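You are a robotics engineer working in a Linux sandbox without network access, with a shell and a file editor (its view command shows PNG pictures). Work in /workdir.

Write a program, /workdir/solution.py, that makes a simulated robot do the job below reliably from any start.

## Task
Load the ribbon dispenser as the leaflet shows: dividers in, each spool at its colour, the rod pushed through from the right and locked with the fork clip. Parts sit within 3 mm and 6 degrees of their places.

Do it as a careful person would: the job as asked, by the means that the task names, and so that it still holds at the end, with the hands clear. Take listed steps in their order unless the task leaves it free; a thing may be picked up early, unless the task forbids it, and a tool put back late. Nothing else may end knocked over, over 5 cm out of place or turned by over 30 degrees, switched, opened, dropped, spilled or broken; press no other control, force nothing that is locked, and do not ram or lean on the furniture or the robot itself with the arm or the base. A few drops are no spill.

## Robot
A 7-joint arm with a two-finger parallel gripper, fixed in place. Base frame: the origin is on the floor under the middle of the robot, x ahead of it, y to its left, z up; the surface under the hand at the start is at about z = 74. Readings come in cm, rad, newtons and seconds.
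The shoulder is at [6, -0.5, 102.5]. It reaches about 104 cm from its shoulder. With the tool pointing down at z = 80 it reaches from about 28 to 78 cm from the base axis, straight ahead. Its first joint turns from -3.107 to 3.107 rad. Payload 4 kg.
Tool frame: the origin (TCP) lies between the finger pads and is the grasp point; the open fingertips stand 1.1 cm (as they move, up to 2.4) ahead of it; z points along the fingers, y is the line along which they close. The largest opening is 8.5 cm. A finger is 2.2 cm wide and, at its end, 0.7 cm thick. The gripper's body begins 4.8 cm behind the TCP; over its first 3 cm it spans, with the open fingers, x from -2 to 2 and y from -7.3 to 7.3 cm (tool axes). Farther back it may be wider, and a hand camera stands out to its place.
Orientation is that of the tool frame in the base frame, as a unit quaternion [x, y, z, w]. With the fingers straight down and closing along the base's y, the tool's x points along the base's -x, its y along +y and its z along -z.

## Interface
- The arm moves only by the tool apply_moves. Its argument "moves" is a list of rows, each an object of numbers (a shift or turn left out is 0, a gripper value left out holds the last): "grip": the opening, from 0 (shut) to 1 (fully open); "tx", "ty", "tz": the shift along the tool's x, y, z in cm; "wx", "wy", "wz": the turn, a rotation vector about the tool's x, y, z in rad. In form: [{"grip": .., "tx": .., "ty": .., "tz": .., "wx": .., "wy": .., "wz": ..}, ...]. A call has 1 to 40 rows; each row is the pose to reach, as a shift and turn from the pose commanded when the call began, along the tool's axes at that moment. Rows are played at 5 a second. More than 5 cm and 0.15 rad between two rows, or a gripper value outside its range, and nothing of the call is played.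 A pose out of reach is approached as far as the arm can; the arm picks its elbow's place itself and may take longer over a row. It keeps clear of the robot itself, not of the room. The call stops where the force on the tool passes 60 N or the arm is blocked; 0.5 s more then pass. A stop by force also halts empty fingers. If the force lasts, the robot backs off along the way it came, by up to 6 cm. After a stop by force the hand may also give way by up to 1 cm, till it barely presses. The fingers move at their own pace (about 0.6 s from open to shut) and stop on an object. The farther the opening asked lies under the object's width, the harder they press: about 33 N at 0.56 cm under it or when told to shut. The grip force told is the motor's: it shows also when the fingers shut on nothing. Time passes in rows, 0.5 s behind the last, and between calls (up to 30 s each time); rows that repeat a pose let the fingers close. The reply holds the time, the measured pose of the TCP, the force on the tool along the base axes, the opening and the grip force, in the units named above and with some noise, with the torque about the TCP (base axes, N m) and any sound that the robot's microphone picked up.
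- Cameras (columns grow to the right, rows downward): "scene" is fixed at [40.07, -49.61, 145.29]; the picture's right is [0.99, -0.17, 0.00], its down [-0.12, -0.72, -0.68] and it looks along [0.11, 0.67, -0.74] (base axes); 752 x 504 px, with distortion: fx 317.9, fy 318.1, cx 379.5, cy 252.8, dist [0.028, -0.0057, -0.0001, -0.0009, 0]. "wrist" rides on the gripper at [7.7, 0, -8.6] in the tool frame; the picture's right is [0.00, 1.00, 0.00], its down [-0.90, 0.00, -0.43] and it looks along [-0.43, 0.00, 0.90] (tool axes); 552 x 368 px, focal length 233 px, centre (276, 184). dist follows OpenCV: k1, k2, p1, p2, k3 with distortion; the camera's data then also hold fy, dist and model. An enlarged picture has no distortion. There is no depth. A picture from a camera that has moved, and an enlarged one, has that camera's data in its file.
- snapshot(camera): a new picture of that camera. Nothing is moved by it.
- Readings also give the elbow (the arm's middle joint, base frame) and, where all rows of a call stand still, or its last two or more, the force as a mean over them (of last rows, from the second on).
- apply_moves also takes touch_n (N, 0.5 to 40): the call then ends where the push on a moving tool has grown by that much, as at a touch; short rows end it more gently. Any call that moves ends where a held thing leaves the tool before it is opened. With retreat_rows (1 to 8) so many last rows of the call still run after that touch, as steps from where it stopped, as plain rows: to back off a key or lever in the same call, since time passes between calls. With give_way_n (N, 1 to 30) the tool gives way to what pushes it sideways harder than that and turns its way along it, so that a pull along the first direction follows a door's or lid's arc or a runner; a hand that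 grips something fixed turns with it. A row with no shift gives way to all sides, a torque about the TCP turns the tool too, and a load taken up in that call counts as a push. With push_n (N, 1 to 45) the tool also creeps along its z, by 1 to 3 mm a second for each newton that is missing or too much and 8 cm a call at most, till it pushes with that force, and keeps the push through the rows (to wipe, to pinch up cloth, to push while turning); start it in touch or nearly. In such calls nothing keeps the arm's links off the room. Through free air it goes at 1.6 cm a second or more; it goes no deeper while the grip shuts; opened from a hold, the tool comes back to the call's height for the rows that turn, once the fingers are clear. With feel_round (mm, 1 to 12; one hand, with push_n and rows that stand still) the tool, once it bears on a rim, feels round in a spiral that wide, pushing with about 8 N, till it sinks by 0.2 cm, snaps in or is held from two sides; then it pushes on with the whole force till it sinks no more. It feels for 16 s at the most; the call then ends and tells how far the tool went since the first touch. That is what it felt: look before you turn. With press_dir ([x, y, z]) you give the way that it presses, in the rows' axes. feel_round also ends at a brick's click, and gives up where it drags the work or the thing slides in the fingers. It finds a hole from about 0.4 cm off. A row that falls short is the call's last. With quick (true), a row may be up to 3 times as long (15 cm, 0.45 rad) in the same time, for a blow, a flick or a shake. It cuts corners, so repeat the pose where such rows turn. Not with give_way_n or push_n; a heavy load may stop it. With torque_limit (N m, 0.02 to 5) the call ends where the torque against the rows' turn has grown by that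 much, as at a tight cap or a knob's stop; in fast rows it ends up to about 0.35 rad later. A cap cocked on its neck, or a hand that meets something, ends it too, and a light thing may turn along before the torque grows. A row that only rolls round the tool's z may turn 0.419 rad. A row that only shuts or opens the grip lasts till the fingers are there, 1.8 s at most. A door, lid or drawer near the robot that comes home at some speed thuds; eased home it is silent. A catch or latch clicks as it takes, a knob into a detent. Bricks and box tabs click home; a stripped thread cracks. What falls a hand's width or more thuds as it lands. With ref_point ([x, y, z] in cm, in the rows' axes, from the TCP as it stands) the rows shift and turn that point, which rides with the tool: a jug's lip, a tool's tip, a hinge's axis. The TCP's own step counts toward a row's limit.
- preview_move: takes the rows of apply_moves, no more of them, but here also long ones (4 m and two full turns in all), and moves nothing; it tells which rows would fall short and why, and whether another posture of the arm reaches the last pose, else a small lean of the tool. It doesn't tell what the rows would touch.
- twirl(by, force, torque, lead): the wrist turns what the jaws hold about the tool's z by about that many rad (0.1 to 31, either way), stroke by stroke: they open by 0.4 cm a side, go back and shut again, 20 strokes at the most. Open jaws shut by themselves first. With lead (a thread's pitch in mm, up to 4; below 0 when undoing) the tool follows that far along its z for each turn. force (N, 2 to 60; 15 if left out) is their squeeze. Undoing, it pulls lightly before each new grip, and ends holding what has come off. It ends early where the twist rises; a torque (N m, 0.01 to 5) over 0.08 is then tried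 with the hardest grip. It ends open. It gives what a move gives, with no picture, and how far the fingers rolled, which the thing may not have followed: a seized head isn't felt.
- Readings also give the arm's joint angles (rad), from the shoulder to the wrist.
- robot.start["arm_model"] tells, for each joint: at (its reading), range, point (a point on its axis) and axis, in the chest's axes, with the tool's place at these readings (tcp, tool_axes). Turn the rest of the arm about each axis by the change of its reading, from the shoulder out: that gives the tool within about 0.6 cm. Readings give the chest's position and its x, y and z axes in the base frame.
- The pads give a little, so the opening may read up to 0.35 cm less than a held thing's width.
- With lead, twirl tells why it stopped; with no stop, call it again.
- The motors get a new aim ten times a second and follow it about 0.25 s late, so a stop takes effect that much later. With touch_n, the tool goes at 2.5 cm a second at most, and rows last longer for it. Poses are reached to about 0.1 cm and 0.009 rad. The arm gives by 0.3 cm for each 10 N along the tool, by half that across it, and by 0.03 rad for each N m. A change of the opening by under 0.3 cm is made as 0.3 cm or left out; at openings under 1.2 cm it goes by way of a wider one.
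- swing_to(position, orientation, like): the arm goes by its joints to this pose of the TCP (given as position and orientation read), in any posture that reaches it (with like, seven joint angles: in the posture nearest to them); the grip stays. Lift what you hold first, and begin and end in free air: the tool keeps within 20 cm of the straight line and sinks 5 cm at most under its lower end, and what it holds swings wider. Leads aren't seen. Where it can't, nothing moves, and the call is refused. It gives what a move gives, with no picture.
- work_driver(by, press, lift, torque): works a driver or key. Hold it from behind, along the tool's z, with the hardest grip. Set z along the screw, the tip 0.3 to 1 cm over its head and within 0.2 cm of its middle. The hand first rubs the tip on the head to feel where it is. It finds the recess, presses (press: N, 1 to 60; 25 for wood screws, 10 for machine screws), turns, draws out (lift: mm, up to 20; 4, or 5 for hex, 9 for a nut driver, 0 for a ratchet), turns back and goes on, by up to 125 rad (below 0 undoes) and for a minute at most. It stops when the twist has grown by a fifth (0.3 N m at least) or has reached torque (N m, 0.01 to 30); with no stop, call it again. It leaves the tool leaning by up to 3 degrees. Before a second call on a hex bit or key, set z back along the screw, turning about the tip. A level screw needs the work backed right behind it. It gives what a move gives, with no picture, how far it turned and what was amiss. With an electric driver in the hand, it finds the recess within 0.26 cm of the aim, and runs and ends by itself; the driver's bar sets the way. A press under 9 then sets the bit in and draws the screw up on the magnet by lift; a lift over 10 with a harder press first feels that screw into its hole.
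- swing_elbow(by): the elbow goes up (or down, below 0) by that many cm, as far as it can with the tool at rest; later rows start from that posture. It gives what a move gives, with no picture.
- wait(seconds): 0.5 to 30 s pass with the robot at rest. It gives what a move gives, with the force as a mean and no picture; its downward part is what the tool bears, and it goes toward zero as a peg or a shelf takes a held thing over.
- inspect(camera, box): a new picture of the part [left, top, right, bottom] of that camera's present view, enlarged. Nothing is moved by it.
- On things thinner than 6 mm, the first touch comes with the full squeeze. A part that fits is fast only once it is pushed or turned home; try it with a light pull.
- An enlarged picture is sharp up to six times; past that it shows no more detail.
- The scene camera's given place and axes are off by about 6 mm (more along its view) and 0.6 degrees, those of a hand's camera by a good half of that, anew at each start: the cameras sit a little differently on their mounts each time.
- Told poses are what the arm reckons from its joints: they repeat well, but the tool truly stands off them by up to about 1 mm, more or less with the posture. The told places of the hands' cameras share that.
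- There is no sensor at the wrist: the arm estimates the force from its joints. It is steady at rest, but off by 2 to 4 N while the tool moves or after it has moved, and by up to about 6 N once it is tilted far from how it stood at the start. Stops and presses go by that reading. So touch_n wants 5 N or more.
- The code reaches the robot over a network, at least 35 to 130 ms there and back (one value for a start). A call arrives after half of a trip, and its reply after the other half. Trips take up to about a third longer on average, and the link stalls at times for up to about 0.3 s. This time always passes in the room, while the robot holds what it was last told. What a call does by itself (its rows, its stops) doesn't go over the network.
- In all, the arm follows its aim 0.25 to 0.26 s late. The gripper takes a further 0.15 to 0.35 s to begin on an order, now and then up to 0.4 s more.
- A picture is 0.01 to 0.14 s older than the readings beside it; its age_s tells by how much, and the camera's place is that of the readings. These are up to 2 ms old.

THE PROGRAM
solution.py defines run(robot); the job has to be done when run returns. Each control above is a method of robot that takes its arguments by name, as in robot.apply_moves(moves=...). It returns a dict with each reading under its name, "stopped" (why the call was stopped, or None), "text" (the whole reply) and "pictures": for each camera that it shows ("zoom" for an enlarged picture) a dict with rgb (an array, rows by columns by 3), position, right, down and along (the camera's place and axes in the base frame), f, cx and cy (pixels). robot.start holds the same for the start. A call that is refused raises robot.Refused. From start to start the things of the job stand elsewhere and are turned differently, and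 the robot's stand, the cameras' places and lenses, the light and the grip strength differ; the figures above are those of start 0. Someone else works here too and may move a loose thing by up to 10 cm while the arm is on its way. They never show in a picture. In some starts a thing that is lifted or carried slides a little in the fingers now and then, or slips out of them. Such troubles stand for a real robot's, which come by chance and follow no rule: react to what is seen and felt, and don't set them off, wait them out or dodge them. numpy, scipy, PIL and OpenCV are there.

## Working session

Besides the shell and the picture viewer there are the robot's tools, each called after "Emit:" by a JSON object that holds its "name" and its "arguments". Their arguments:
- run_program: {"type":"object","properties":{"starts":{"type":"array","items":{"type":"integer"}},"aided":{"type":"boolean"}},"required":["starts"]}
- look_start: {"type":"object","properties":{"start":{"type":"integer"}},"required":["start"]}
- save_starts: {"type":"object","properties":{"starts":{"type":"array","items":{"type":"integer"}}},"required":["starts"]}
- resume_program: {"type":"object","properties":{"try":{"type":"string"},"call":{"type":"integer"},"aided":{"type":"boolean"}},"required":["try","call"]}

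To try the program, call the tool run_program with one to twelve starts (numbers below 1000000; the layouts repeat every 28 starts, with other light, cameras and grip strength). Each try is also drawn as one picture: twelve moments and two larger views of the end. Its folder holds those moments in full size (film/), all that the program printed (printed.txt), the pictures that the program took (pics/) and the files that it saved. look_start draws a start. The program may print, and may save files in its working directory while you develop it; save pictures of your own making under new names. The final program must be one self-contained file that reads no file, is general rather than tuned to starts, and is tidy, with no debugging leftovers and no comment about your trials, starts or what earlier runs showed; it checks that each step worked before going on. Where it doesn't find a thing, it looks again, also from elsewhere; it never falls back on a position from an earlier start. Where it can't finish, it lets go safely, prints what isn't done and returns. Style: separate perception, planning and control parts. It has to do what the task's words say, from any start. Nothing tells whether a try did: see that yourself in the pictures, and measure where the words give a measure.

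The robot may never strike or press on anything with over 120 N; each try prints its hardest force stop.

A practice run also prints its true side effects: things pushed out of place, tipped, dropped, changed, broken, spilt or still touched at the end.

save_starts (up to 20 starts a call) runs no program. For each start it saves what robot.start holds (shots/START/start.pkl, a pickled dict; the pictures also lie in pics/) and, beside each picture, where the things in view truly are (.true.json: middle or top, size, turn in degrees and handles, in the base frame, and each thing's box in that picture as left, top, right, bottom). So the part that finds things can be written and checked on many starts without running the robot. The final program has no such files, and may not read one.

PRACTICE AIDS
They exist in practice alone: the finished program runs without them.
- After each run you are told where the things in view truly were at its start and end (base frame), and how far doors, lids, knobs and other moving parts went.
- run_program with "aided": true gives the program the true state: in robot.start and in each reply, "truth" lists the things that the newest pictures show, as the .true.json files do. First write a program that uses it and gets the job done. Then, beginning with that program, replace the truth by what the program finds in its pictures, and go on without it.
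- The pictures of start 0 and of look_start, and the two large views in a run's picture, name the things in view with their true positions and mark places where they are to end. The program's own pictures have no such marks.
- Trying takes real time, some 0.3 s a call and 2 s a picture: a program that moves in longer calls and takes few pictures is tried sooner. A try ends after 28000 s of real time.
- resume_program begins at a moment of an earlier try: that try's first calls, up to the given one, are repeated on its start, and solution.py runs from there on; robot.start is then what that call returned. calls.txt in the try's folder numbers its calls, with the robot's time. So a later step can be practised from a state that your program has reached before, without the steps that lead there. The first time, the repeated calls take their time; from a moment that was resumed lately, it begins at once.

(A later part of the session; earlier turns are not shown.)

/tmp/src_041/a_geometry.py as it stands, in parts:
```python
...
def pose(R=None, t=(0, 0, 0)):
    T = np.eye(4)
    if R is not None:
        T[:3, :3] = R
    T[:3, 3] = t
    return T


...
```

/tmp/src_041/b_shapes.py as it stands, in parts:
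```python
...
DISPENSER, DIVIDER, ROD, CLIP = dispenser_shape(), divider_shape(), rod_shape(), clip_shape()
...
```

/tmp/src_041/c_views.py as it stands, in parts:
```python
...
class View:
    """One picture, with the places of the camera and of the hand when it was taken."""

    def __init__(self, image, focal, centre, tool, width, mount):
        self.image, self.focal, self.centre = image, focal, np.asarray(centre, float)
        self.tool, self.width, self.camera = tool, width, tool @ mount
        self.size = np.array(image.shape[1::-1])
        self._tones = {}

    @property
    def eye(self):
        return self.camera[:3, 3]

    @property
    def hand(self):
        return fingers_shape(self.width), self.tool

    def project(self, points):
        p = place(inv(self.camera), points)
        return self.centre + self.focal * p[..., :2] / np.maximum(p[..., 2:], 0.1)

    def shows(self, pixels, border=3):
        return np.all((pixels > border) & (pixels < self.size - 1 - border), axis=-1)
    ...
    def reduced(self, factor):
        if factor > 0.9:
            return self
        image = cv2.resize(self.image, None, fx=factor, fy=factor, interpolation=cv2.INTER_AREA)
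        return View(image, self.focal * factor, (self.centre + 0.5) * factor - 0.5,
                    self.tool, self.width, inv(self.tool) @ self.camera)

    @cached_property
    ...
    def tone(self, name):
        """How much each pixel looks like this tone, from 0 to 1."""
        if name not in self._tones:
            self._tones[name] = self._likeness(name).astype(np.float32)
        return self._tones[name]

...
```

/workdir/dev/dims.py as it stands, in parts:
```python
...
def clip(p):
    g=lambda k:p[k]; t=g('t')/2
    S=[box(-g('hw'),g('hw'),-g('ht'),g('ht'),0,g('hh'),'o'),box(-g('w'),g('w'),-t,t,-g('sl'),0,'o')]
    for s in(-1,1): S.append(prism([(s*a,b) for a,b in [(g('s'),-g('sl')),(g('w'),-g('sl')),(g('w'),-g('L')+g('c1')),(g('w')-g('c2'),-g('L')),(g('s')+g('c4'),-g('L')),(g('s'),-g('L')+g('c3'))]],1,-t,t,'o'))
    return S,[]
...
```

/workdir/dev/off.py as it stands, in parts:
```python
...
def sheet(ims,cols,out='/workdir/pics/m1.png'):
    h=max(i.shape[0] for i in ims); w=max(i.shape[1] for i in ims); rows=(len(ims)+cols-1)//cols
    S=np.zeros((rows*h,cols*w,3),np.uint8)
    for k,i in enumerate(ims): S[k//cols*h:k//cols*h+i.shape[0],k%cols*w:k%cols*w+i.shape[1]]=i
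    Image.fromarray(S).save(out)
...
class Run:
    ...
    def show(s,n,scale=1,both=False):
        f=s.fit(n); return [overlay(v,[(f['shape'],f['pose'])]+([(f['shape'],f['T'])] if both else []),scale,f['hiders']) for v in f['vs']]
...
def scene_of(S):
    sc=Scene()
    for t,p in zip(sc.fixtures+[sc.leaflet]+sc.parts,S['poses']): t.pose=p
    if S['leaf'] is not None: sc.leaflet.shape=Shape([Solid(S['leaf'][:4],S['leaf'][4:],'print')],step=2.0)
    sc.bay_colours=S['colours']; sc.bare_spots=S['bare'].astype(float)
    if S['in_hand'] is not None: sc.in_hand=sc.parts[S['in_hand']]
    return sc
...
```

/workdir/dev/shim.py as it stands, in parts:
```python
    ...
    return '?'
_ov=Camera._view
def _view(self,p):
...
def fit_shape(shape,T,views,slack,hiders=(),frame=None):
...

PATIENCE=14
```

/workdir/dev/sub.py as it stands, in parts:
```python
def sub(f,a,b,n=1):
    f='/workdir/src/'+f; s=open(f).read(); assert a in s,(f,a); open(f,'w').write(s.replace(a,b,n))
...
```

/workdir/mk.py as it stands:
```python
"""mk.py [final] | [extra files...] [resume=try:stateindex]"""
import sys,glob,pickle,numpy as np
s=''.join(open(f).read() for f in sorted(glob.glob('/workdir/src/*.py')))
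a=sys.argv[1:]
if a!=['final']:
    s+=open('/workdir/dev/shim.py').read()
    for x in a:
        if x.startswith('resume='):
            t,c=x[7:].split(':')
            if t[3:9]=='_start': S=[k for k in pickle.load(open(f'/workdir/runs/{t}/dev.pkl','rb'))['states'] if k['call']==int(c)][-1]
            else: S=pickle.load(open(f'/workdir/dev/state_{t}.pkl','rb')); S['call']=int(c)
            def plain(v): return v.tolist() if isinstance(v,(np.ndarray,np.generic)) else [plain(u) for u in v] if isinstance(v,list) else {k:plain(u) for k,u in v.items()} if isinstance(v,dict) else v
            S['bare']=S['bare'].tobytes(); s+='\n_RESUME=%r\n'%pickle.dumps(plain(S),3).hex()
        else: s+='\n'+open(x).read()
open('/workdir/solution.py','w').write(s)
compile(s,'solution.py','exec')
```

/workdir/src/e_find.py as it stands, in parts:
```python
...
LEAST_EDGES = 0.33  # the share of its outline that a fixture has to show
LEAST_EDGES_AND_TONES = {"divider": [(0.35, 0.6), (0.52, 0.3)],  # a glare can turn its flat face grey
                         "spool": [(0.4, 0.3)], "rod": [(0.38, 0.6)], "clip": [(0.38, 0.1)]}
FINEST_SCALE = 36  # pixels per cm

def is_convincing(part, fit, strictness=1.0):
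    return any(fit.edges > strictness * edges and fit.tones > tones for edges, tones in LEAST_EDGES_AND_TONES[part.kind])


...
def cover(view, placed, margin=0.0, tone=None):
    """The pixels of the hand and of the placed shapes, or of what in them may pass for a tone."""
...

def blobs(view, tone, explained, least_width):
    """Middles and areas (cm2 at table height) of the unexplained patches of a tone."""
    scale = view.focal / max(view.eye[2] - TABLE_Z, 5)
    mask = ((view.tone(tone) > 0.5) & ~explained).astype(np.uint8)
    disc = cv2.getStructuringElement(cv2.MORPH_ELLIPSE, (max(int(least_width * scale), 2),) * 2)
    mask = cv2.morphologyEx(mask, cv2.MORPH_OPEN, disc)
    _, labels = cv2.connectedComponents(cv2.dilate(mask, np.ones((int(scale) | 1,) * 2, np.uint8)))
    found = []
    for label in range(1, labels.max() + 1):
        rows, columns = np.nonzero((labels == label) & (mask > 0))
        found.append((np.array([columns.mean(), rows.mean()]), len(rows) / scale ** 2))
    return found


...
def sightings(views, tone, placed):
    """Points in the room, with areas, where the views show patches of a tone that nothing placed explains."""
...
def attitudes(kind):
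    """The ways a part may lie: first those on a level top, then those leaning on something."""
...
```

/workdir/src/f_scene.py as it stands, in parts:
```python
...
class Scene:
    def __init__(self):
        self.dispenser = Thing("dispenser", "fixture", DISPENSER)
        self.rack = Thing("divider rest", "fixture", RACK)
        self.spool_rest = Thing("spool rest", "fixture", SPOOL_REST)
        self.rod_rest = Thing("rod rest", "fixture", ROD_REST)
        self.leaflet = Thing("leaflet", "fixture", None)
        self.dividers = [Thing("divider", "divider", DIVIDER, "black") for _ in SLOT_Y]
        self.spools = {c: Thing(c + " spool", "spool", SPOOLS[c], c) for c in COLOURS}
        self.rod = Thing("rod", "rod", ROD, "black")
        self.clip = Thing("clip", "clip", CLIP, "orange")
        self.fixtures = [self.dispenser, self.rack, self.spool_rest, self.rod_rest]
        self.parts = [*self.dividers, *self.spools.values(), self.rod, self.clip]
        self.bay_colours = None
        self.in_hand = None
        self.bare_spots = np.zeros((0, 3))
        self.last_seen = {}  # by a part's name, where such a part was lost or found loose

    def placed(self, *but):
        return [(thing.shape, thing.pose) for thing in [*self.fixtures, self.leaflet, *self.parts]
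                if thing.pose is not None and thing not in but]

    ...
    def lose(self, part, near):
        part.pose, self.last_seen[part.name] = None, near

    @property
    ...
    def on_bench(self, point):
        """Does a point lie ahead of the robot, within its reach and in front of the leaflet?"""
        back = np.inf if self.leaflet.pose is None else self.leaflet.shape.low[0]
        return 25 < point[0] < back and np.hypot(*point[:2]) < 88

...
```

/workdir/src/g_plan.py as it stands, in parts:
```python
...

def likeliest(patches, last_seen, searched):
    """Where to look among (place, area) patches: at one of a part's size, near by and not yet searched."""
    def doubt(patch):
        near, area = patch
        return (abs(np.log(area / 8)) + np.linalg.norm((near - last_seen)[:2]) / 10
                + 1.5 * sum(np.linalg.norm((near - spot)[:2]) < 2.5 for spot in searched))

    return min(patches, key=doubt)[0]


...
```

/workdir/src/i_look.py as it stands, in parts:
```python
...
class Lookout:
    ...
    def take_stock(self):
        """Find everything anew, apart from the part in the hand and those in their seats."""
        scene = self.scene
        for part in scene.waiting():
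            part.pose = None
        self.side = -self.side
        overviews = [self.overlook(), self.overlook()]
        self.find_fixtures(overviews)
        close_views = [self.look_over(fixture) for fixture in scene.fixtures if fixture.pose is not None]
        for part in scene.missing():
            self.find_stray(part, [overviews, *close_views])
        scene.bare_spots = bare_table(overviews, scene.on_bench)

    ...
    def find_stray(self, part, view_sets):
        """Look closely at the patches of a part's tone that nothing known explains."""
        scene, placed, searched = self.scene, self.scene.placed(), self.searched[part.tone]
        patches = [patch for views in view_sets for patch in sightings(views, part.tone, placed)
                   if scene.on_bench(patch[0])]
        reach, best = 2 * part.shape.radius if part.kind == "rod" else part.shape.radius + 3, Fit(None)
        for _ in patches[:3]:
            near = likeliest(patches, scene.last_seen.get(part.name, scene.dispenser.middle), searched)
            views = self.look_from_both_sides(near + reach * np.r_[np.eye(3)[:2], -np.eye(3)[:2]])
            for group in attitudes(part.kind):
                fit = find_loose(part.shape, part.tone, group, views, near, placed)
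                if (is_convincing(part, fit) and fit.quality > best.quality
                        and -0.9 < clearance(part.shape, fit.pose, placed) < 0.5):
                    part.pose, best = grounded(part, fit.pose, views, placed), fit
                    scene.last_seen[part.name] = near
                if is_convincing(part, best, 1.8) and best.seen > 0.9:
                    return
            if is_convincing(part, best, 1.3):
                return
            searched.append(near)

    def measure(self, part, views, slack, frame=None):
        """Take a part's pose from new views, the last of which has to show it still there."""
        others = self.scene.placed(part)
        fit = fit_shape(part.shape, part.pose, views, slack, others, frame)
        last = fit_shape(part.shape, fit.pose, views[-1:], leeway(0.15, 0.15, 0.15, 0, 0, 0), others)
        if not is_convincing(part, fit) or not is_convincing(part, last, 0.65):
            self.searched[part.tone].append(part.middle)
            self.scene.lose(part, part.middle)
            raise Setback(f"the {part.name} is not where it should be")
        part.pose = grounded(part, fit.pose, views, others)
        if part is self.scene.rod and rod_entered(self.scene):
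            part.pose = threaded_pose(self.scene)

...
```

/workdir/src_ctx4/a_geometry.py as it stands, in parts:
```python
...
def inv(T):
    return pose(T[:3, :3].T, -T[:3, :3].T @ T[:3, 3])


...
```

```bash
cd /workdir && cat > /tmp/e2.py <<'EOF'
exec(open('dev/sub.py').read())
sub('e_find.py','''def blobs(view''','''def without_glare(part, views, placed):
    """The views for a part. A lamp's glare turns a fallen divider grey, so grey that nothing explains is darkened."""
    if part.kind != "divider" or (part.pose is not None and abs(part.pose[2, 1]) < 0.3):
        return views
    glares = [view.tone("grey") * ~cover(view, placed, 0.3) for view in views]
    return [View(view.image * (1 - 0.5 * glare[..., None]), view.focal, view.centre, view.tool, view.width, view.mount)
            for view, glare in zip(views, glares)]


def blobs(view''')
sub('c_views.py','''    @property
    def hand(self):''','''    @property
    def mount(self):
        return inv(self.tool) @ self.camera

    @property
    def hand(self):''')
sub('c_views.py','''        return View(image, self.focal * factor, (self.centre + 0.5) * factor - 0.5,
                    self.tool, self.width, inv(self.tool) @ self.camera)
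''','''        return View(image, self.focal * factor, (self.centre + 0.5) * factor - 0.5, self.tool, self.width, self.mount)
''')
sub('i_look.py','''        patches = [patch for views in view_sets for patch in sightings(views, part.tone, placed)
                   if scene.on_bench(patch[0])]
''','''        patches = [patch for views in view_sets
                   for patch in sightings(without_glare(part, views, placed), part.tone, placed)
                   if scene.on_bench(patch[0])]
''')
sub('i_look.py','''            for group in attitudes(part.kind):
''','''            views = without_glare(part, views, placed)
            for group in attitudes(part.kind):
''')
sub('i_look.py','''        others = self.scene.placed(part)
        fit = fit_shape(part.shape, part.pose, views, slack, others, frame)
''','''        others = self.scene.placed(part)
        views = without_glare(part, views, others)
        fit = fit_shape(part.shape, part.pose, views, slack, others, frame)
''')
sub('e_find.py','''[(0.35, 0.6), (0.52, 0.3)],  # a glare can turn its flat face grey
                         "spool"''','''[(0.35, 0.6), (0.52, 0.3)],
                         "spool"''')
EOF
python3 /tmp/e2.py
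cat > /tmp/v3.py <<'EOF'
exec(open('/workdir/dev/off.py').read())
R=Run('042_start524')
S=[s for s in R.d['states'] if s['tag']=='next'][0]; sc=scene_of(S); part=[p for p in sc.dividers if p.pose is None][0]; placed=sc.placed()
f=R.fit(163); vs=without_glare(part,f['vs'],placed); g=fit_shape(DIVIDER,f['T'],vs,f['slack'],placed); print(f['q'],g.edges,g.tones)
ims=[]
for n,f in enumerate(R.d['fits']):
    if f['who']=='find_fixture' and f['shape']=='dispenser' and (n==0 or R.d['fits'][n-1]['shape']!='dispenser' or R.d['fits'][n-1]['who']!='find_fixture') and n>800:
        vs=[R.view(k) for k in f['views']]
        print(f['views'])
        for w in (vs,without_glare(part,vs,placed)):
            print('   ',[(np.round(p[:2]).astype(int).tolist(),round(a,1)) for p,a in sightings(w,'black',placed) if sc.on_bench(p)])
        if len(ims)<6: ims+=[np.clip(v.image*255,0,255).astype(np.uint8) for v in w]
sheet(ims,3)
EOF
python3 /tmp/v3.py; sed -n '/^take_stock @386/,$p' runs/042_start524/log.txt | grep -E "find_loose divider|take_stock" | cut -c1-50 | tr '\n' ';' | sed 's/   find_loose divider//g'
```

```text
(0.48345242617620765, 0.17679686731645727, np.float64(0.9999999961779719)) 0.8997775849723376 0.9668652294763871
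[130, 131]
    [([67, 44], np.float64(26.0)), ([68, -26], np.float64(1.3)), ([60, -37], np.float64(1.5)), ([53, -22], np.float64(16.0)), ([46, 51], np.float64(0.1)), ([56, 45], np.float64(14.6)), ([66, -3], np.float64(1.8)), ([61, -13], np.float64(0.2)), ([60, 60], np.float64(2.9)), ([52, -23], np.float64(10.6)), ([53, -14], np.float64(0.6)), ([46, 51], np.float64(0.1)), ([36, 45], np.float64(0.5)), ([34, 78], np.float64(0.5)), ([27, 79], np.float64(2.3))]
    [([68, 45], np.float64(33.4)), ([68, -25], np.float64(2.6)), ([63, 54], np.float64(6.9)), ([60, -37], np.float64(1.5)), ([55, 43], np.float64(0.4)), ([53, -22], np.float64(17.1)), ([46, 51], np.float64(5.3)), ([55, 45], np.float64(19.9)), ([61, 61], np.float64(53.5)), ([66, -3], np.float64(1.8)), ([61, -13], np.float64(0.2)), ([56, 58], np.float64(0.6)), ([55, 64], np.float64(1.2)), ([54, 57], np.float64(2.5)), ([54, 50], np.float64(0.3)), ([52, -23], np.float64(10.7)), ([53, -14], np.float64(0.6)), ([46, 56], np.float64(0.1)), ([46, 52], np.float64(4.5)), ([45, 71], np.float64(3.5)), ([43, 63], np.float64(1.1)), ([34, 68], np.float64(1.7)), ([34, 63], np.float64(0.6)), ([34, 77], np.float64(1.1)), ([27, 79], np.float64(2.3))]
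[148, 149]
    [([68, -25], np.float64(0.6)), ([64, -9], np.float64(1.4)), ([60, -34], np.float64(0.5)), ([51, -24], np.float64(2.5)), ([48, 1], np.float64(0.9)), ([59, 45], np.float64(17.3)), ([68, -25], np.float64(2.3)), ([60, -36], np.float64(1.7)), ([52, -23], np.float64(17.5)), ([29, 70], np.float64(0.7)), ([27, 70], np.float64(0.1))]
    [([68, -25], np.float64(2.6)), ([64, -9], np.float64(1.4)), ([63, -56], np.float64(3.5)), ([63, -60], np.float64(3.6)), ([63, -53], np.float64(0.4)), ([61, -51], np.float64(0.7)), ([60, -34], np.float64(0.5)), ([55, -56], np.float64(3.4)), ([55, -60], np.float64(3.5)), ([55, -64], np.float64(1.2)), ([55, -53], np.float64(0.4)), ([53, -24], np.float64(18.6)), ([48, 1], np.float64(0.9)), ([57, 45], np.float64(23.7)), ([68, -25], np.float64(4.4)), ([62, 59], np.float64(30.5)), ([60, -36], np.float64(1.7)), ([52, -23], np.float64(17.9)), ([54, 58], np.float64(0.5)), ([46, 54], np.float64(6.6)), ([43, 63], np.float64(0.3)), ([34, 57], np.float64(0.2)), ([29, 70], np.float64(0.7)), ([27, 70], np.float64(0.1))]
[166, 167]
    [([72, 45], np.float64(21.7)), ([77, -10], np.float64(0.1)), ([68, -25], np.float64(3.1)), ([64, -3], np.float64(0.3)), ([62, 55], np.float64(0.3)), ([60, 56], np.float64(0.1)), ([59, -36], np.float64(0.1)), ([55, 57], np.float64(0.3)), ([52, -24], np.float64(16.4)), ([52, -13], np.float64(0.1)), ([46, 51], np.float64(0.3)), ([46, 72], np.float64(0.2)), ([34, 72], np.float64(0.6)), ([68, -25], np.float64(0.7)), ([64, -9], np.float64(0.7)), ([46, 7], np.float64(0.1))]
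    [([73, 45], np.float64(27.6)), ([77, -10], np.float64(0.1)), ([68, -25], np.float64(4.2)), ([63, 58], np.float64(26.8)), ([64, -3], np.float64(0.3)), ([59, -36], np.float64(0.1)), ([56, 58], np.float64(3.6)), ([55, 50], np.float64(0.3)), ([55, 64], np.float64(0.5)), ([53, -23], np.float64(16.5)), ([52, -13], np.float64(0.1)), ([45, 54], np.float64(7.2)), ([46, 64], np.float64(2.0)), ([44, 71], np.float64(3.2)), ([34, 72], np.float64(1.0)), ([70, -26], np.float64(0.3)), ([67, -25], np.float64(2.7)), ([64, -9], np.float64(0.7)), ([63, -56], np.float64(2.1)), ([63, -60], np.float64(2.8)), ([63, -53], np.float64(0.3)), ([55, -56], np.float64(1.6)), ([55, -60], np.float64(1.9)), ([55, -64], np.float64(2.2)), ([56, -67], np.float64(0.2)), ([56, -53], np.float64(0.1)), ([52, -24], np.float64(18.4)), ([46, 7], np.float64(0.1))]
[184, 185]
    [([67, 45], np.float64(25.2)), ([68, -25], np.float64(1.0)), ([60, -36], np.float64(1.2)), ([53, -22], np.float64(14.8)), ([56, 45], np.float64(16.8)), ([66, -3], np.float64(3.5)), ([66, -20], np.float64(0.2)), ([64, 55], np.float64(0.1)), ([63, -8], np.float64(0.1)), ([60, 60], np.float64(2.1)), ([60, 55], np.float64(0.1)), ([54, 57], np.float64(0.2)), ([52, -23], np.float64(10.3)), ([53, -14], np.float64(0.8)), ([35, 45], np.float64(0.1)), ([34, 78], np.float64(1.1)), ([29, 66], np.float64(0.8)), ([27, 79], np.float64(2.3)), ([29, 71], np.float64(0.1)), ([28, 67], np.float64(0.1)), ([28, 62], np.float64(0.6)), ([28, 53], np.float64(0.1)), ([28, 83], np.float64(0.3)), ([28, 75], np.float64(0.2)), ([25, 76], np.float64(0.1))]
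    [([68, 45], np.float64(32.0)), ([68, -25], np.float64(2.5)), ([60, -36], np.float64(1.2)), ([53, -22], np.float64(16.7)), ([46, 50], np.float64(4.1)), ([54, 45], np.float64(23.2)), ([61, 62], np.float64(68.3)), ([66, -3], np.float64(3.5)), ([66, -20], np.float64(0.2)), ([63, -8], np.float64(0.1)), ([55, 57], np.float64(5.3)), ([54, 64], np.float64(3.4)), ([54, 50], np.float64(1.1)), ([52, -23], np.float64(10.4)), ([53, -14], np.float64(0.8)), ([45, 71], np.float64(6.2)), ([46, 63], np.float64(0.4)), ([47, 55], np.float64(0.1)), ([46, 52], np.float64(6.0)), ([43, 63], np.float64(1.1)), ([36, 49], np.float64(1.3)), ([34, 78], np.float64(4.8)), ([34, 69], np.float64(1.3)), ([34, 62], np.float64(0.1)), ([29, 66], np.float64(0.8)), ([27, 79], np.float64(2.3)), ([29, 71], np.float64(0.1)), ([28, 67], np.float64(0.1)), ([28, 62], np.float64(0.6)), ([28, 53], np.float64(0.1)), ([28, 83], np.float64(0.3)), ([28, 75], np.float64(0.2)), ([25, 76], np.float64(0.1))]
[202, 203]
    [([68, -25], np.float64(0.5)), ([64, -9], np.float64(1.2)), ([60, -35], np.float64(0.2)), ([51, -24], np.float64(1.5)), ([50, 2], np.float64(0.3)), ([48, 1], np.float64(0.7)), ([59, 44], np.float64(15.9)), ([68, -25], np.float64(1.6)), ([60, -36], np.float64(1.4)), ([52, -23], np.float64(17.5)), ([36, 45], np.float64(0.3)), ([31, 70], np.float64(0.5))]
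    [([68, -25], np.float64(2.3)), ([64, -9], np.float64(1.2)), ([63, -56], np.float64(3.4)), ([63, -60], np.float64(3.3)), ([62, -51], np.float64(1.2)), ([63, -53], np.float64(0.4)), ([60, -35], np.float64(0.2)), ([55, -56], np.float64(3.2)), ([55, -60], np.float64(3.5)), ([55, -64], np.float64(1.0)), ([53, -23], np.float64(18.7)), ([50, 2], np.float64(0.3)), ([48, 1], np.float64(0.7)), ([58, 45], np.float64(22.8)), ([68, -25], np.float64(3.7)), ([62, 58], np.float64(27.5)), ([60, -36], np.float64(1.4)), ([52, -23], np.float64(18.0)), ([54, 58], np.float64(1.0)), ([46, 54], np.float64(6.2)), ([43, 63], np.float64(0.3)), ([31, 70], np.float64(0.5))]
[220, 221]
    [([72, 44], np.float64(22.0)), ([68, -25], np.float64(2.5)), ([60, -36], np.float64(0.5)), ([55, 57], np.float64(0.4)), ([53, -23], np.float64(15.7)), ([54, -7], np.float64(0.3)), ([52, -13], np.float64(0.1)), ([46, 51], np.float64(0.2)), ([34, 71], np.float64(0.4)), ([68, -25], np.float64(1.1)), ([65, -2], np.float64(7.7)), ([64, -6], np.float64(1.0)), ([64, -9], np.float64(1.6)), ([46, 7], np.float64(0.3))]
    [([73, 45], np.float64(27.7)), ([68, -25], np.float64(3.5)), ([63, 58], np.float64(23.6)), ([60, -36], np.float64(0.5)), ([55, 57], np.float64(2.2)), ([55, 50], np.float64(0.2)), ([53, -23], np.float64(16.3)), ([54, -7], np.float64(0.3)), ([52, 63], np.float64(0.2)), ([52, -13], np.float64(0.1)), ([45, 54], np.float64(6.7)), ([46, 64], np.float64(1.8)), ([45, 71], np.float64(2.0)), ([34, 71], np.float64(0.4)), ([70, -51], np.float64(1.5)), ([70, -26], np.float64(0.3)), ([67, -25], np.float64(2.9)), ([65, -2], np.float64(7.7)), ([64, -6], np.float64(1.0)), ([64, -9], np.float64(1.6)), ([61, -49], np.float64(4.5)), ([61, -52], np.float64(4.1)), ([61, -56], np.float64(4.4)), ([60, -46], np.float64(1.5)),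 ([61, -47], np.float64(0.5)), ([61, -58], np.float64(0.4)), ([55, -56], np.float64(4.0)), ([55, -60], np.float64(3.7)), ([55, -64], np.float64(3.4)), ([56, -51], np.float64(0.1)), ([55, -67], np.float64(0.3)), ([55, -53], np.float64(0.4)), ([52, -24], np.float64(19.9)), ([46, 7], np.float64(0.3))]
take_stock @386 t674 ; #926 [74.20 -10.96 81.90 | 2; #940 [76.57 -11.44 81.40 | 2; #947 [78.22 -9.98 77.46 | 10;take_stock @423 t741 ; #1058 [77.09 2.25 76.36 | 95; #1065 [75.55 -0.31 75.76 | 1; #1072 [75.90 -18.76 75.72 | ; #1079 [73.20 -13.60 77.12 | ;take_stock @460 t804 ; #1247 [76.61 -0.20 75.68 | 8; #1254 [76.71 -5.29 75.39 | 4; #1261 [78.82 -11.54 78.68 | ; #1268 [73.12 -10.37 75.84 | ;take_stock @497 t874 ; #1408 [72.06 -9.52 79.17 | 6; #1422 [75.64 -14.33 82.98 | ;take_stock @534 t942 ; #1561 [78.72 -18.98 77.39 | ; #1568 [65.49 -2.25 77.05 | 8; #1582 [72.63 -17.94 76.04 | ; #1589 [75.28 -18.79 75.01 | ;take_stock @571 t1006 ; #1730 [70.85 -26.40 73.92 | ; #1737 [65.62 -28.67 76.97 | ; #1751 [63.35 -32.86 78.75 | ; #1758 [75.89 -18.74 75.62 | ; #1765 [75.29 -14.27 75.01 | ;take_stock @608 t1077 ; #1910 [61.71 -4.36 78.63 | -; #1917 [72.44 -4.73 79.38 | 6; #1924 [73.07 -7.59 80.40 | -; #1931 [75.68 -0.77 75.72 | 2; #1938 [75.16 -0.73 74.55 | -;
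```

```bash
cd /workdir && cat > /tmp/e3.py <<'EOF'
exec(open('dev/sub.py').read())
sub('g_plan.py','''def likeliest(patches, last_seen, searched):
    """Where to look among (place, area) patches: at one of a part's size, near by and not yet searched."""
    def doubt(patch):
        near, area = patch
        return (abs(np.log(area / 8)) + np.linalg.norm((near - last_seen)[:2]) / 10
                + 1.5 * sum(np.linalg.norm((near - spot)[:2]) < 2.5 for spot in searched))
''','''def likeliest(patches, clues, searched):
    """Where to look among (place, area) patches: at one of a part's size, near a clue and not yet searched."""
    def doubt(patch):
        near, area = patch
        return (max(np.log(9 / area), np.log(area / 20), 0)
                + min(np.linalg.norm((near - clue)[:2]) for clue in clues) / 10
                + 1.5 * sum(np.linalg.norm((near - spot)[:2]) < 2.5 for spot in searched))
''')
sub('f_scene.py','''self.last_seen = {}  # by a part's name, where such a part was lost or found loose''','''self.clues = defaultdict(list)  # by a part's name, the places where such a part was lost or found loose''')
sub('f_scene.py','''        part.pose, self.last_seen[part.name] = None, near
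''','''        part.pose = None
        self.clues[part.name].append(near)
''')
sub('i_look.py','''scene.last_seen.get(part.name, scene.dispenser.middle)''','''scene.clues[part.name] or [scene.dispenser.middle]''')
sub('i_look.py','''scene.last_seen[part.name] = near''','''scene.clues[part.name].append(near)''')
EOF
python3 /tmp/e3.py; grep -n last_seen src/*.py dev/*.py; sed -n '/^pick @235/,/^take_stock @245/p;/^pick @285/,/^take_stock @298/p' runs/042_start524/log.txt | cut -c1-200; cat > /tmp/v4.py <<'EOF'
exec(open('/workdir/dev/off.py').read())
R=Run('042_start524')
ims=R.show(337)+R.show(497)+R.show(720)
sheet([cv2.resize(i,(500,333)) for i in [ims[0],ims[2],ims[4],ims[1],ims[3],ims[5]]],3)
EOF
python3 /tmp/v4.py
```

```text
pick @235 t401 divider
   fit#389 measure divider [50, 51] d [0.03 0.02 -0.04 | 0.1 -0.1 0.0] e0.73 t0.97 s1.00
   fit#390 measure divider [51] d [-0.00 -0.01 -0.01 | 0.0 0.0 0.0] e0.75 t0.97 s1.00
SETBACK @243 the divider had to be drawn out of a tight place
take_stock @245 t424 
pick @285 t495 divider
   fit#549 measure divider [72, 73] d [0.01 0.01 -0.01 | 0.0 0.1 -0.2] e0.72 t0.97 s1.00
   fit#550 measure divider [73] d [-0.00 0.01 0.01 | 0.0 -0.0 0.0] e0.66 t0.98 s1.00
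   plan w2.4 o3.5 c1.8 tool [56.92 -11.29 79.7 lean 7 cost 3.4 cpu 0.8
   fit#552 measure divider [72, 73, 74] d [0.00 0.00 -0.00 | -0.0 -0.0 0.0] e0.70 t0.97 s1.00
   fit#553 measure divider [74] d [-0.01 0.07 0.03 | 0.0 -0.0 0.0] e0.70 t0.97 s1.00
   fit#555 measure_held divider [75] d [0.06 -0.00 0.04 | 0.2 -0.4 -0.4] e0.80 t0.97 s0.98
put @296 t511 divider
SETBACK @297 the part slipped out of the fingers
take_stock @298 t517 
```

View /workdir/pics/m1.png

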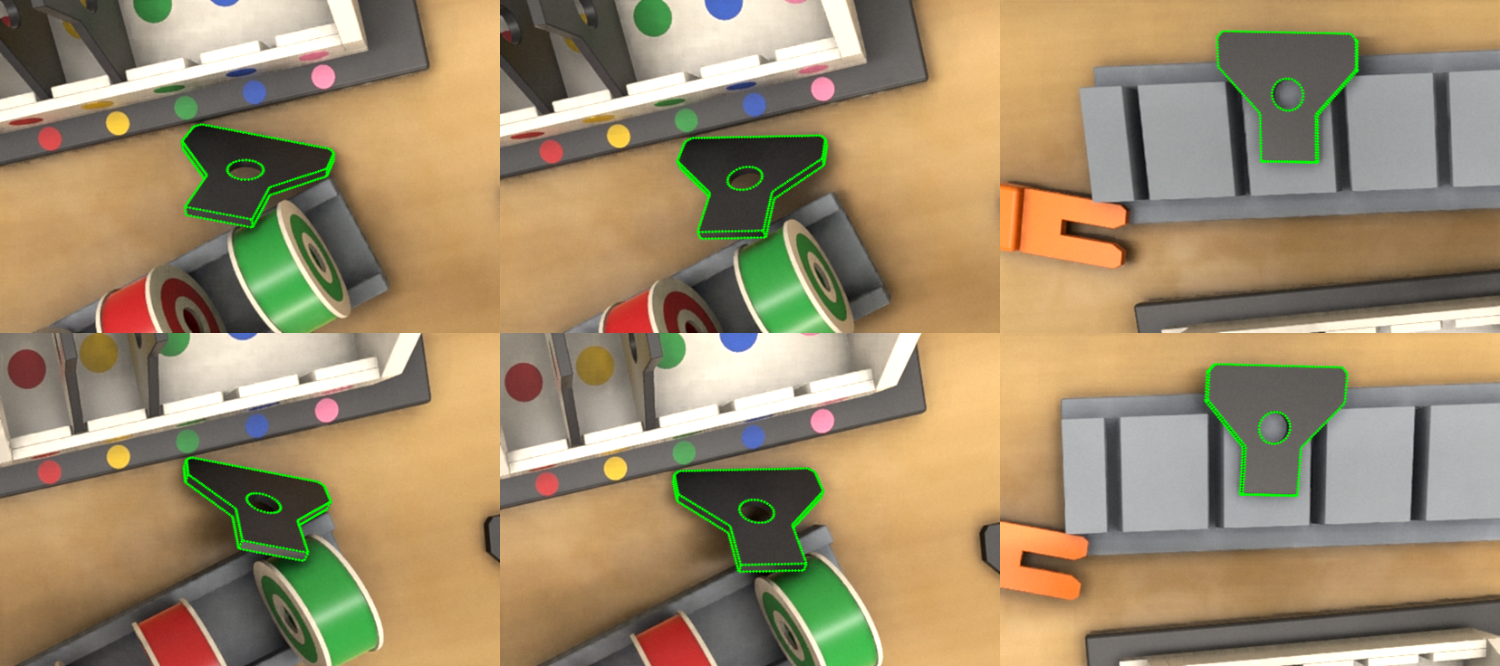

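```bash
cd /workdir && sed -i 's/^_ov=Camera._view/_owg=without_glare\ndef without_glare(p,vs,pl):\n    ws=_owg(p,vs,pl)\n    for v,w in zip(vs,ws): w.k=v.k\n    return ws\n_ov=Camera._view/' dev/shim.py && python3 mk.py resume=524b:126
```

```text
(no output)
```

Emit:
{"name": "resume_program", "arguments": {"try": "041_start524", "call": 126}}

```text
start 524: the program ran to its end; ended at 777 s after 329 calls; force stops 0; side effects: none; picture: runs/043_start524/film.png
truly, at the start (base frame, cm): white ribbon dispenser middle [64.4, -8.9, 76.9], turned -89.0 degrees; red ribbon spool middle [51.8, -7.2, 77.1], turned -164.0 degrees; yellow ribbon spool middle [47.4, 8.4, 77.1], turned -164.0 degrees; green ribbon spool middle [53.2, -12.4, 77.1], turned -164.0 degrees; blue ribbon spool middle [48.9, 3.2, 77.1], turned -164.0 degrees; pink ribbon spool middle [50.3, -2.0, 77.1], turned -164.0 degrees; black divider middle [76.0, -5.0, 77.3], turned -92.0 degrees; black divider middle [75.8, -9.5, 77.3], turned -92.0 degrees; black divider middle [75.6, -14.0, 77.3], turned -92.0 degrees; black divider middle [75.5, -18.5, 77.3], turned -92.0 degrees; orange fork clip middle [72.8, 4.3, 74.7], turned -104.0 degrees; spindle rod middle [63.9, -31.8, 76.5], turned -35.0 degrees; rod rest middle [64.5, -30.9, 75.4], turned -125.0 degrees; spool rest middle [50.3, -2.0, 74.6], turned -74.0 degrees; white shelf bar middle [54.8, -58.8, 74.8], turned -90.0 degrees
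truly, at the end (base frame, cm): white ribbon dispenser middle [64.3, -8.8, 76.9], turned -90.0 degrees; red ribbon spool middle [64.3, -3.3, 78.0], turned -180.0 degrees; yellow ribbon spool middle [64.3, -6.1, 78.0], turned -179.0 degrees; green ribbon spool middle [64.2, -8.9, 78.0], turned 1.0 degrees; blue ribbon spool middle [64.4, -11.7, 78.0], turned -180.0 degrees; pink ribbon spool middle [64.3, -14.6, 78.0], turned 180.0 degrees; black divider middle [64.4, -13.3, 78.2], turned -90.0 degrees; black divider middle [64.3, -4.7, 78.2], turned -90.0 degrees; black divider middle [64.3, -7.6, 78.2], turned -90.0 degrees; black divider middle [64.3, -10.4, 78.2], turned 90.0 degrees; orange fork clip middle [64.3, -1.0, 78.7], turned -90.0 degrees; spindle rod middle [64.4, -9.4, 78.0], turned 0.0 degrees; divider rest middle [75.8, -9.4, 74.9], turned -93.0 degrees; spool rest middle [50.2, -2.0, 74.6], turned -75.0 degrees; leaflet middle [93.2, -12.0, 87.3], turned -90.0 degrees; rod rest middle [64.5, -30.9, 75.4], turned -125.0 degrees
divider had to be drawn out of a tight place. | The dispenser is loaded and locked.
```

```bash
cd /workdir && grep -v "fit#\|find_" runs/043_start524/log.txt | cut -c1-170 | head -40; python3 mk.py resume=527:281
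```

```text
take_stock @128 t205 
pick @164 t266 divider
   plan w5.8 o6.9 c4.3 tool [75.51 -21.87 76.2 lean 20 cost 12.7 cpu 1.6
put @175 t291 divider
   glide @178 touch off [ 0.02 -0.09  0.72] F [-1.2, 0.2, 0.2] 
let_go @178 t301 lean 20 left [0.07 -0.01 -0.02 | 0.0 0.2 0.1]
pick @182 t306 divider
   plan w2.4 o3.5 c1.5 tool [49.38 -23.99 76.5 lean 45 cost 5.5 cpu 0.1
put @193 t323 divider
   glide @199 touch off [-0.03 -0.1   0.82] F [-0.6, -0.1, 0.7] 
let_go @199 t337 lean 42 left [-0.01 0.01 0.03 | -0.3 0.1 -0.2]
pick @203 t344 divider
SETBACK @211 the divider had to be drawn out of a tight place
take_stock @213 t364 
pick @245 t422 divider
   plan w2.4 o3.5 c1.5 tool [56.97 -11.13 79.2 lean 7 cost 4.1 cpu 0.8
put @256 t437 divider
   glide @262 touch off [ 0.06 -0.18  1.87] F [0.1, -3.0, -0.2] 
   glide @263 touch off [ 0.06 -0.17  1.87] F [-0.6, -2.9, 0.4] 
   glide @265 touch off [ 0.02 -0.03  2.26] F [-0.4, -1.9, 0.5] 
   glide @267 touch off [ 0.03 -0.14  1.81] F [-0.3, -2.6, 0.8] 
let_go @267 t458 lean 46 left [0.04 -0.28 1.07 | -0.2 0.1 0.2]
review @271 t462 
pick @275 t468 red spool
   plan w4.9 o6.8 c0.0 tool [51.71 -7.25 78.78 lean 0 cost 1.0 cpu 0.6
put @286 t486 red spool
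   glide @292 touch off [ 0.01 -0.05  0.81] F [-0.6, -0.8, 1.8] 
let_go @292 t496 lean 0 left [-0.02 0.05 -0.00 | 0.1 0.1 -0.0]
pick @296 t500 yellow spool
   plan w4.9 o6.8 c0.0 tool [47.44 8.38 78.71  lean 0 cost 1.0 cpu 0.6
put @307 t520 yellow spool
   glide @313 touch off [ 0.04 -0.06  0.82] F [-1.5, 0.9, 0.7] 
let_go @313 t534 lean 0 left [-0.03 0.09 -0.01 | 0.1 -0.0 0.1]
pick @317 t538 green spool
   plan w4.9 o6.8 c0.0 tool [52.83 -12.59 78.7 lean 0 cost 0.9 cpu 0.6
put @328 t556 green spool
   glide @334 touch off [ 0.03 -0.06  0.77] F [-0.5, 0.6, 1.6] 
let_go @334 t566 lean 0 left [0.02 0.03 -0.03 | -0.1 -0.0 -0.2]
pick @338 t569 blue spool
   plan w4.9 o6.8 c0.0 tool [48.85 3.17 78.73  lean 0 cost 1.0 cpu 0.5
```

Emit:
{"name": "resume_program", "arguments": {"try": "041_start527", "call": 281}}

```text
start 527: the program ran to its end; ended at 601 s after 69 calls; force stops 0; side effects: none; picture: runs/044_start527/film.png
truly, at the start (base frame, cm): white ribbon dispenser middle [62.9, 16.7, 76.9], turned -85.0 degrees; red ribbon spool middle [44.3, 22.8, 77.1], turned 154.0 degrees; yellow ribbon spool middle [51.4, 37.3, 77.1], turned 154.0 degrees; green ribbon spool middle [41.9, 18.0, 77.1], turned 154.0 degrees; blue ribbon spool middle [49.0, 32.5, 77.1], turned 154.0 degrees; pink ribbon spool middle [46.7, 27.7, 77.1], turned 154.0 degrees; black divider middle [73.6, 22.5, 77.3], turned -90.0 degrees; black divider middle [73.6, 18.0, 77.3], turned -90.0 degrees; black divider middle [73.6, 13.5, 77.3], turned -90.0 degrees; black divider middle [73.6, 9.0, 77.3], turned -90.0 degrees; orange fork clip middle [63.1, 35.5, 74.5], turned -27.0 degrees; spindle rod middle [47.6, 1.8, 76.5], turned 12.0 degrees; spool rest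 middle [46.7, 27.7, 74.6], turned -116.0 degrees
truly, at the end (base frame, cm): white ribbon dispenser middle [62.9, 16.7, 76.9], turned -85.0 degrees; red ribbon spool middle [62.4, 22.1, 78.0], turned -175.0 degrees; yellow ribbon spool middle [62.7, 19.3, 78.0], turned -175.0 degrees; green ribbon spool middle [62.9, 16.5, 78.0], turned 5.0 degrees; blue ribbon spool middle [63.2, 13.6, 78.0], turned -175.0 degrees; pink ribbon spool middle [63.5, 10.8, 78.0], turned -175.0 degrees; black divider middle [63.3, 12.2, 78.2], turned -85.0 degrees; black divider middle [62.8, 17.9, 78.2], turned -85.0 degrees; black divider middle [62.6, 20.7, 78.2], turned -85.0 degrees; black divider middle [63.1, 15.1, 78.2], turned -85.0 degrees; orange fork clip middle [62.3, 24.4, 78.7], turned 95.0 degrees; spindle rod middle [62.9, 16.2, 78.0], turned 5.0 degrees; divider rest middle [73.6, 18.0, 74.9], turned -90.0 degrees; spool rest middle [46.7, 27.7, 74.6], turned -116.0 degrees; rod rest middle [47.4, 2.9, 75.4], turned -78.0 degrees; leaflet middle [88.7, 10.9, 87.3], turned -91.0 degrees
The dispenser is loaded and locked.
```

```bash
cd /workdir && python3 mk.py final && awk 'length>120{print FILENAME": "FNR}' src/*.py; cat > dev/unused.py <<'EOF'
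import re,ast
s=open('/workdir/solution.py').read(); t=ast.parse(s); names=set()
for n in ast.walk(t):
    if isinstance(n,(ast.FunctionDef,ast.ClassDef)): names.add(n.name)
    if isinstance(n,(ast.Import,ast.ImportFrom)): names|={a.asname or a.name for a in n.names}
for n in t.body:
    if isinstance(n,ast.Assign):
        names|={x.id for y in n.targets for x in ast.walk(y) if isinstance(x,ast.Name)}
print([n for n in names if len(re.findall(r'\b'+n+r'\b',s))<2], len(s.split('\n')))
EOF
python3 dev/unused.py; cat src/0_head.py; cp -r src /tmp/src_044
```

```text
src/e_find.py: 26
['__len__', 'run'] 2371
"""Loads a ribbon dispenser: dividers, spools by colour, the rod, and the fork clip that locks it.

Perception fits models of the things to pictures of the hand's camera, planning
chooses grasps and places among them, and control moves the arm with a light
touch and checks each step.
"""

import re
from collections import defaultdict
from dataclasses import dataclass, replace
from functools import cached_property, lru_cache
from itertools import chain, cycle, product

import cv2
import numpy as np
from numpy.linalg import inv
from scipy import ndimage
from scipy.optimize import linear_sum_assignment
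from scipy.spatial.transform import Rotation
```

```bash
cd /workdir && python3 - <<'EOF'
exec(open('dev/sub.py').read())
sub('e_find.py','''    return any(fit.edges > strictness * edges and fit.tones > tones for edges, tones in LEAST_EDGES_AND_TONES[part.kind])
''','''    return any(fit.edges > strictness * edges and fit.tones > tones for edges, tones in EDGES_AND_TONES[part.kind])
''')
sub('e_find.py','''LEAST_EDGES_AND_TONES = {"divider": [(0.35, 0.6), (0.52, 0.3)],
                         "spool": [(0.4, 0.3)], "rod": [(0.38, 0.6)], "clip": [(0.38, 0.1)]}
''','''# The shares of its outline and of its tone that a part has to show, by one pair at least
EDGES_AND_TONES = {"divider": [(0.35, 0.6), (0.52, 0.3)], "spool": [(0.4, 0.3)],
                   "rod": [(0.38, 0.6)], "clip": [(0.38, 0.1)]}
''')
EOF
sed -i 's/^PATIENCE=14/PATIENCE=20/' dev/shim.py; python3 mk.py
```

```text
(no output)
```

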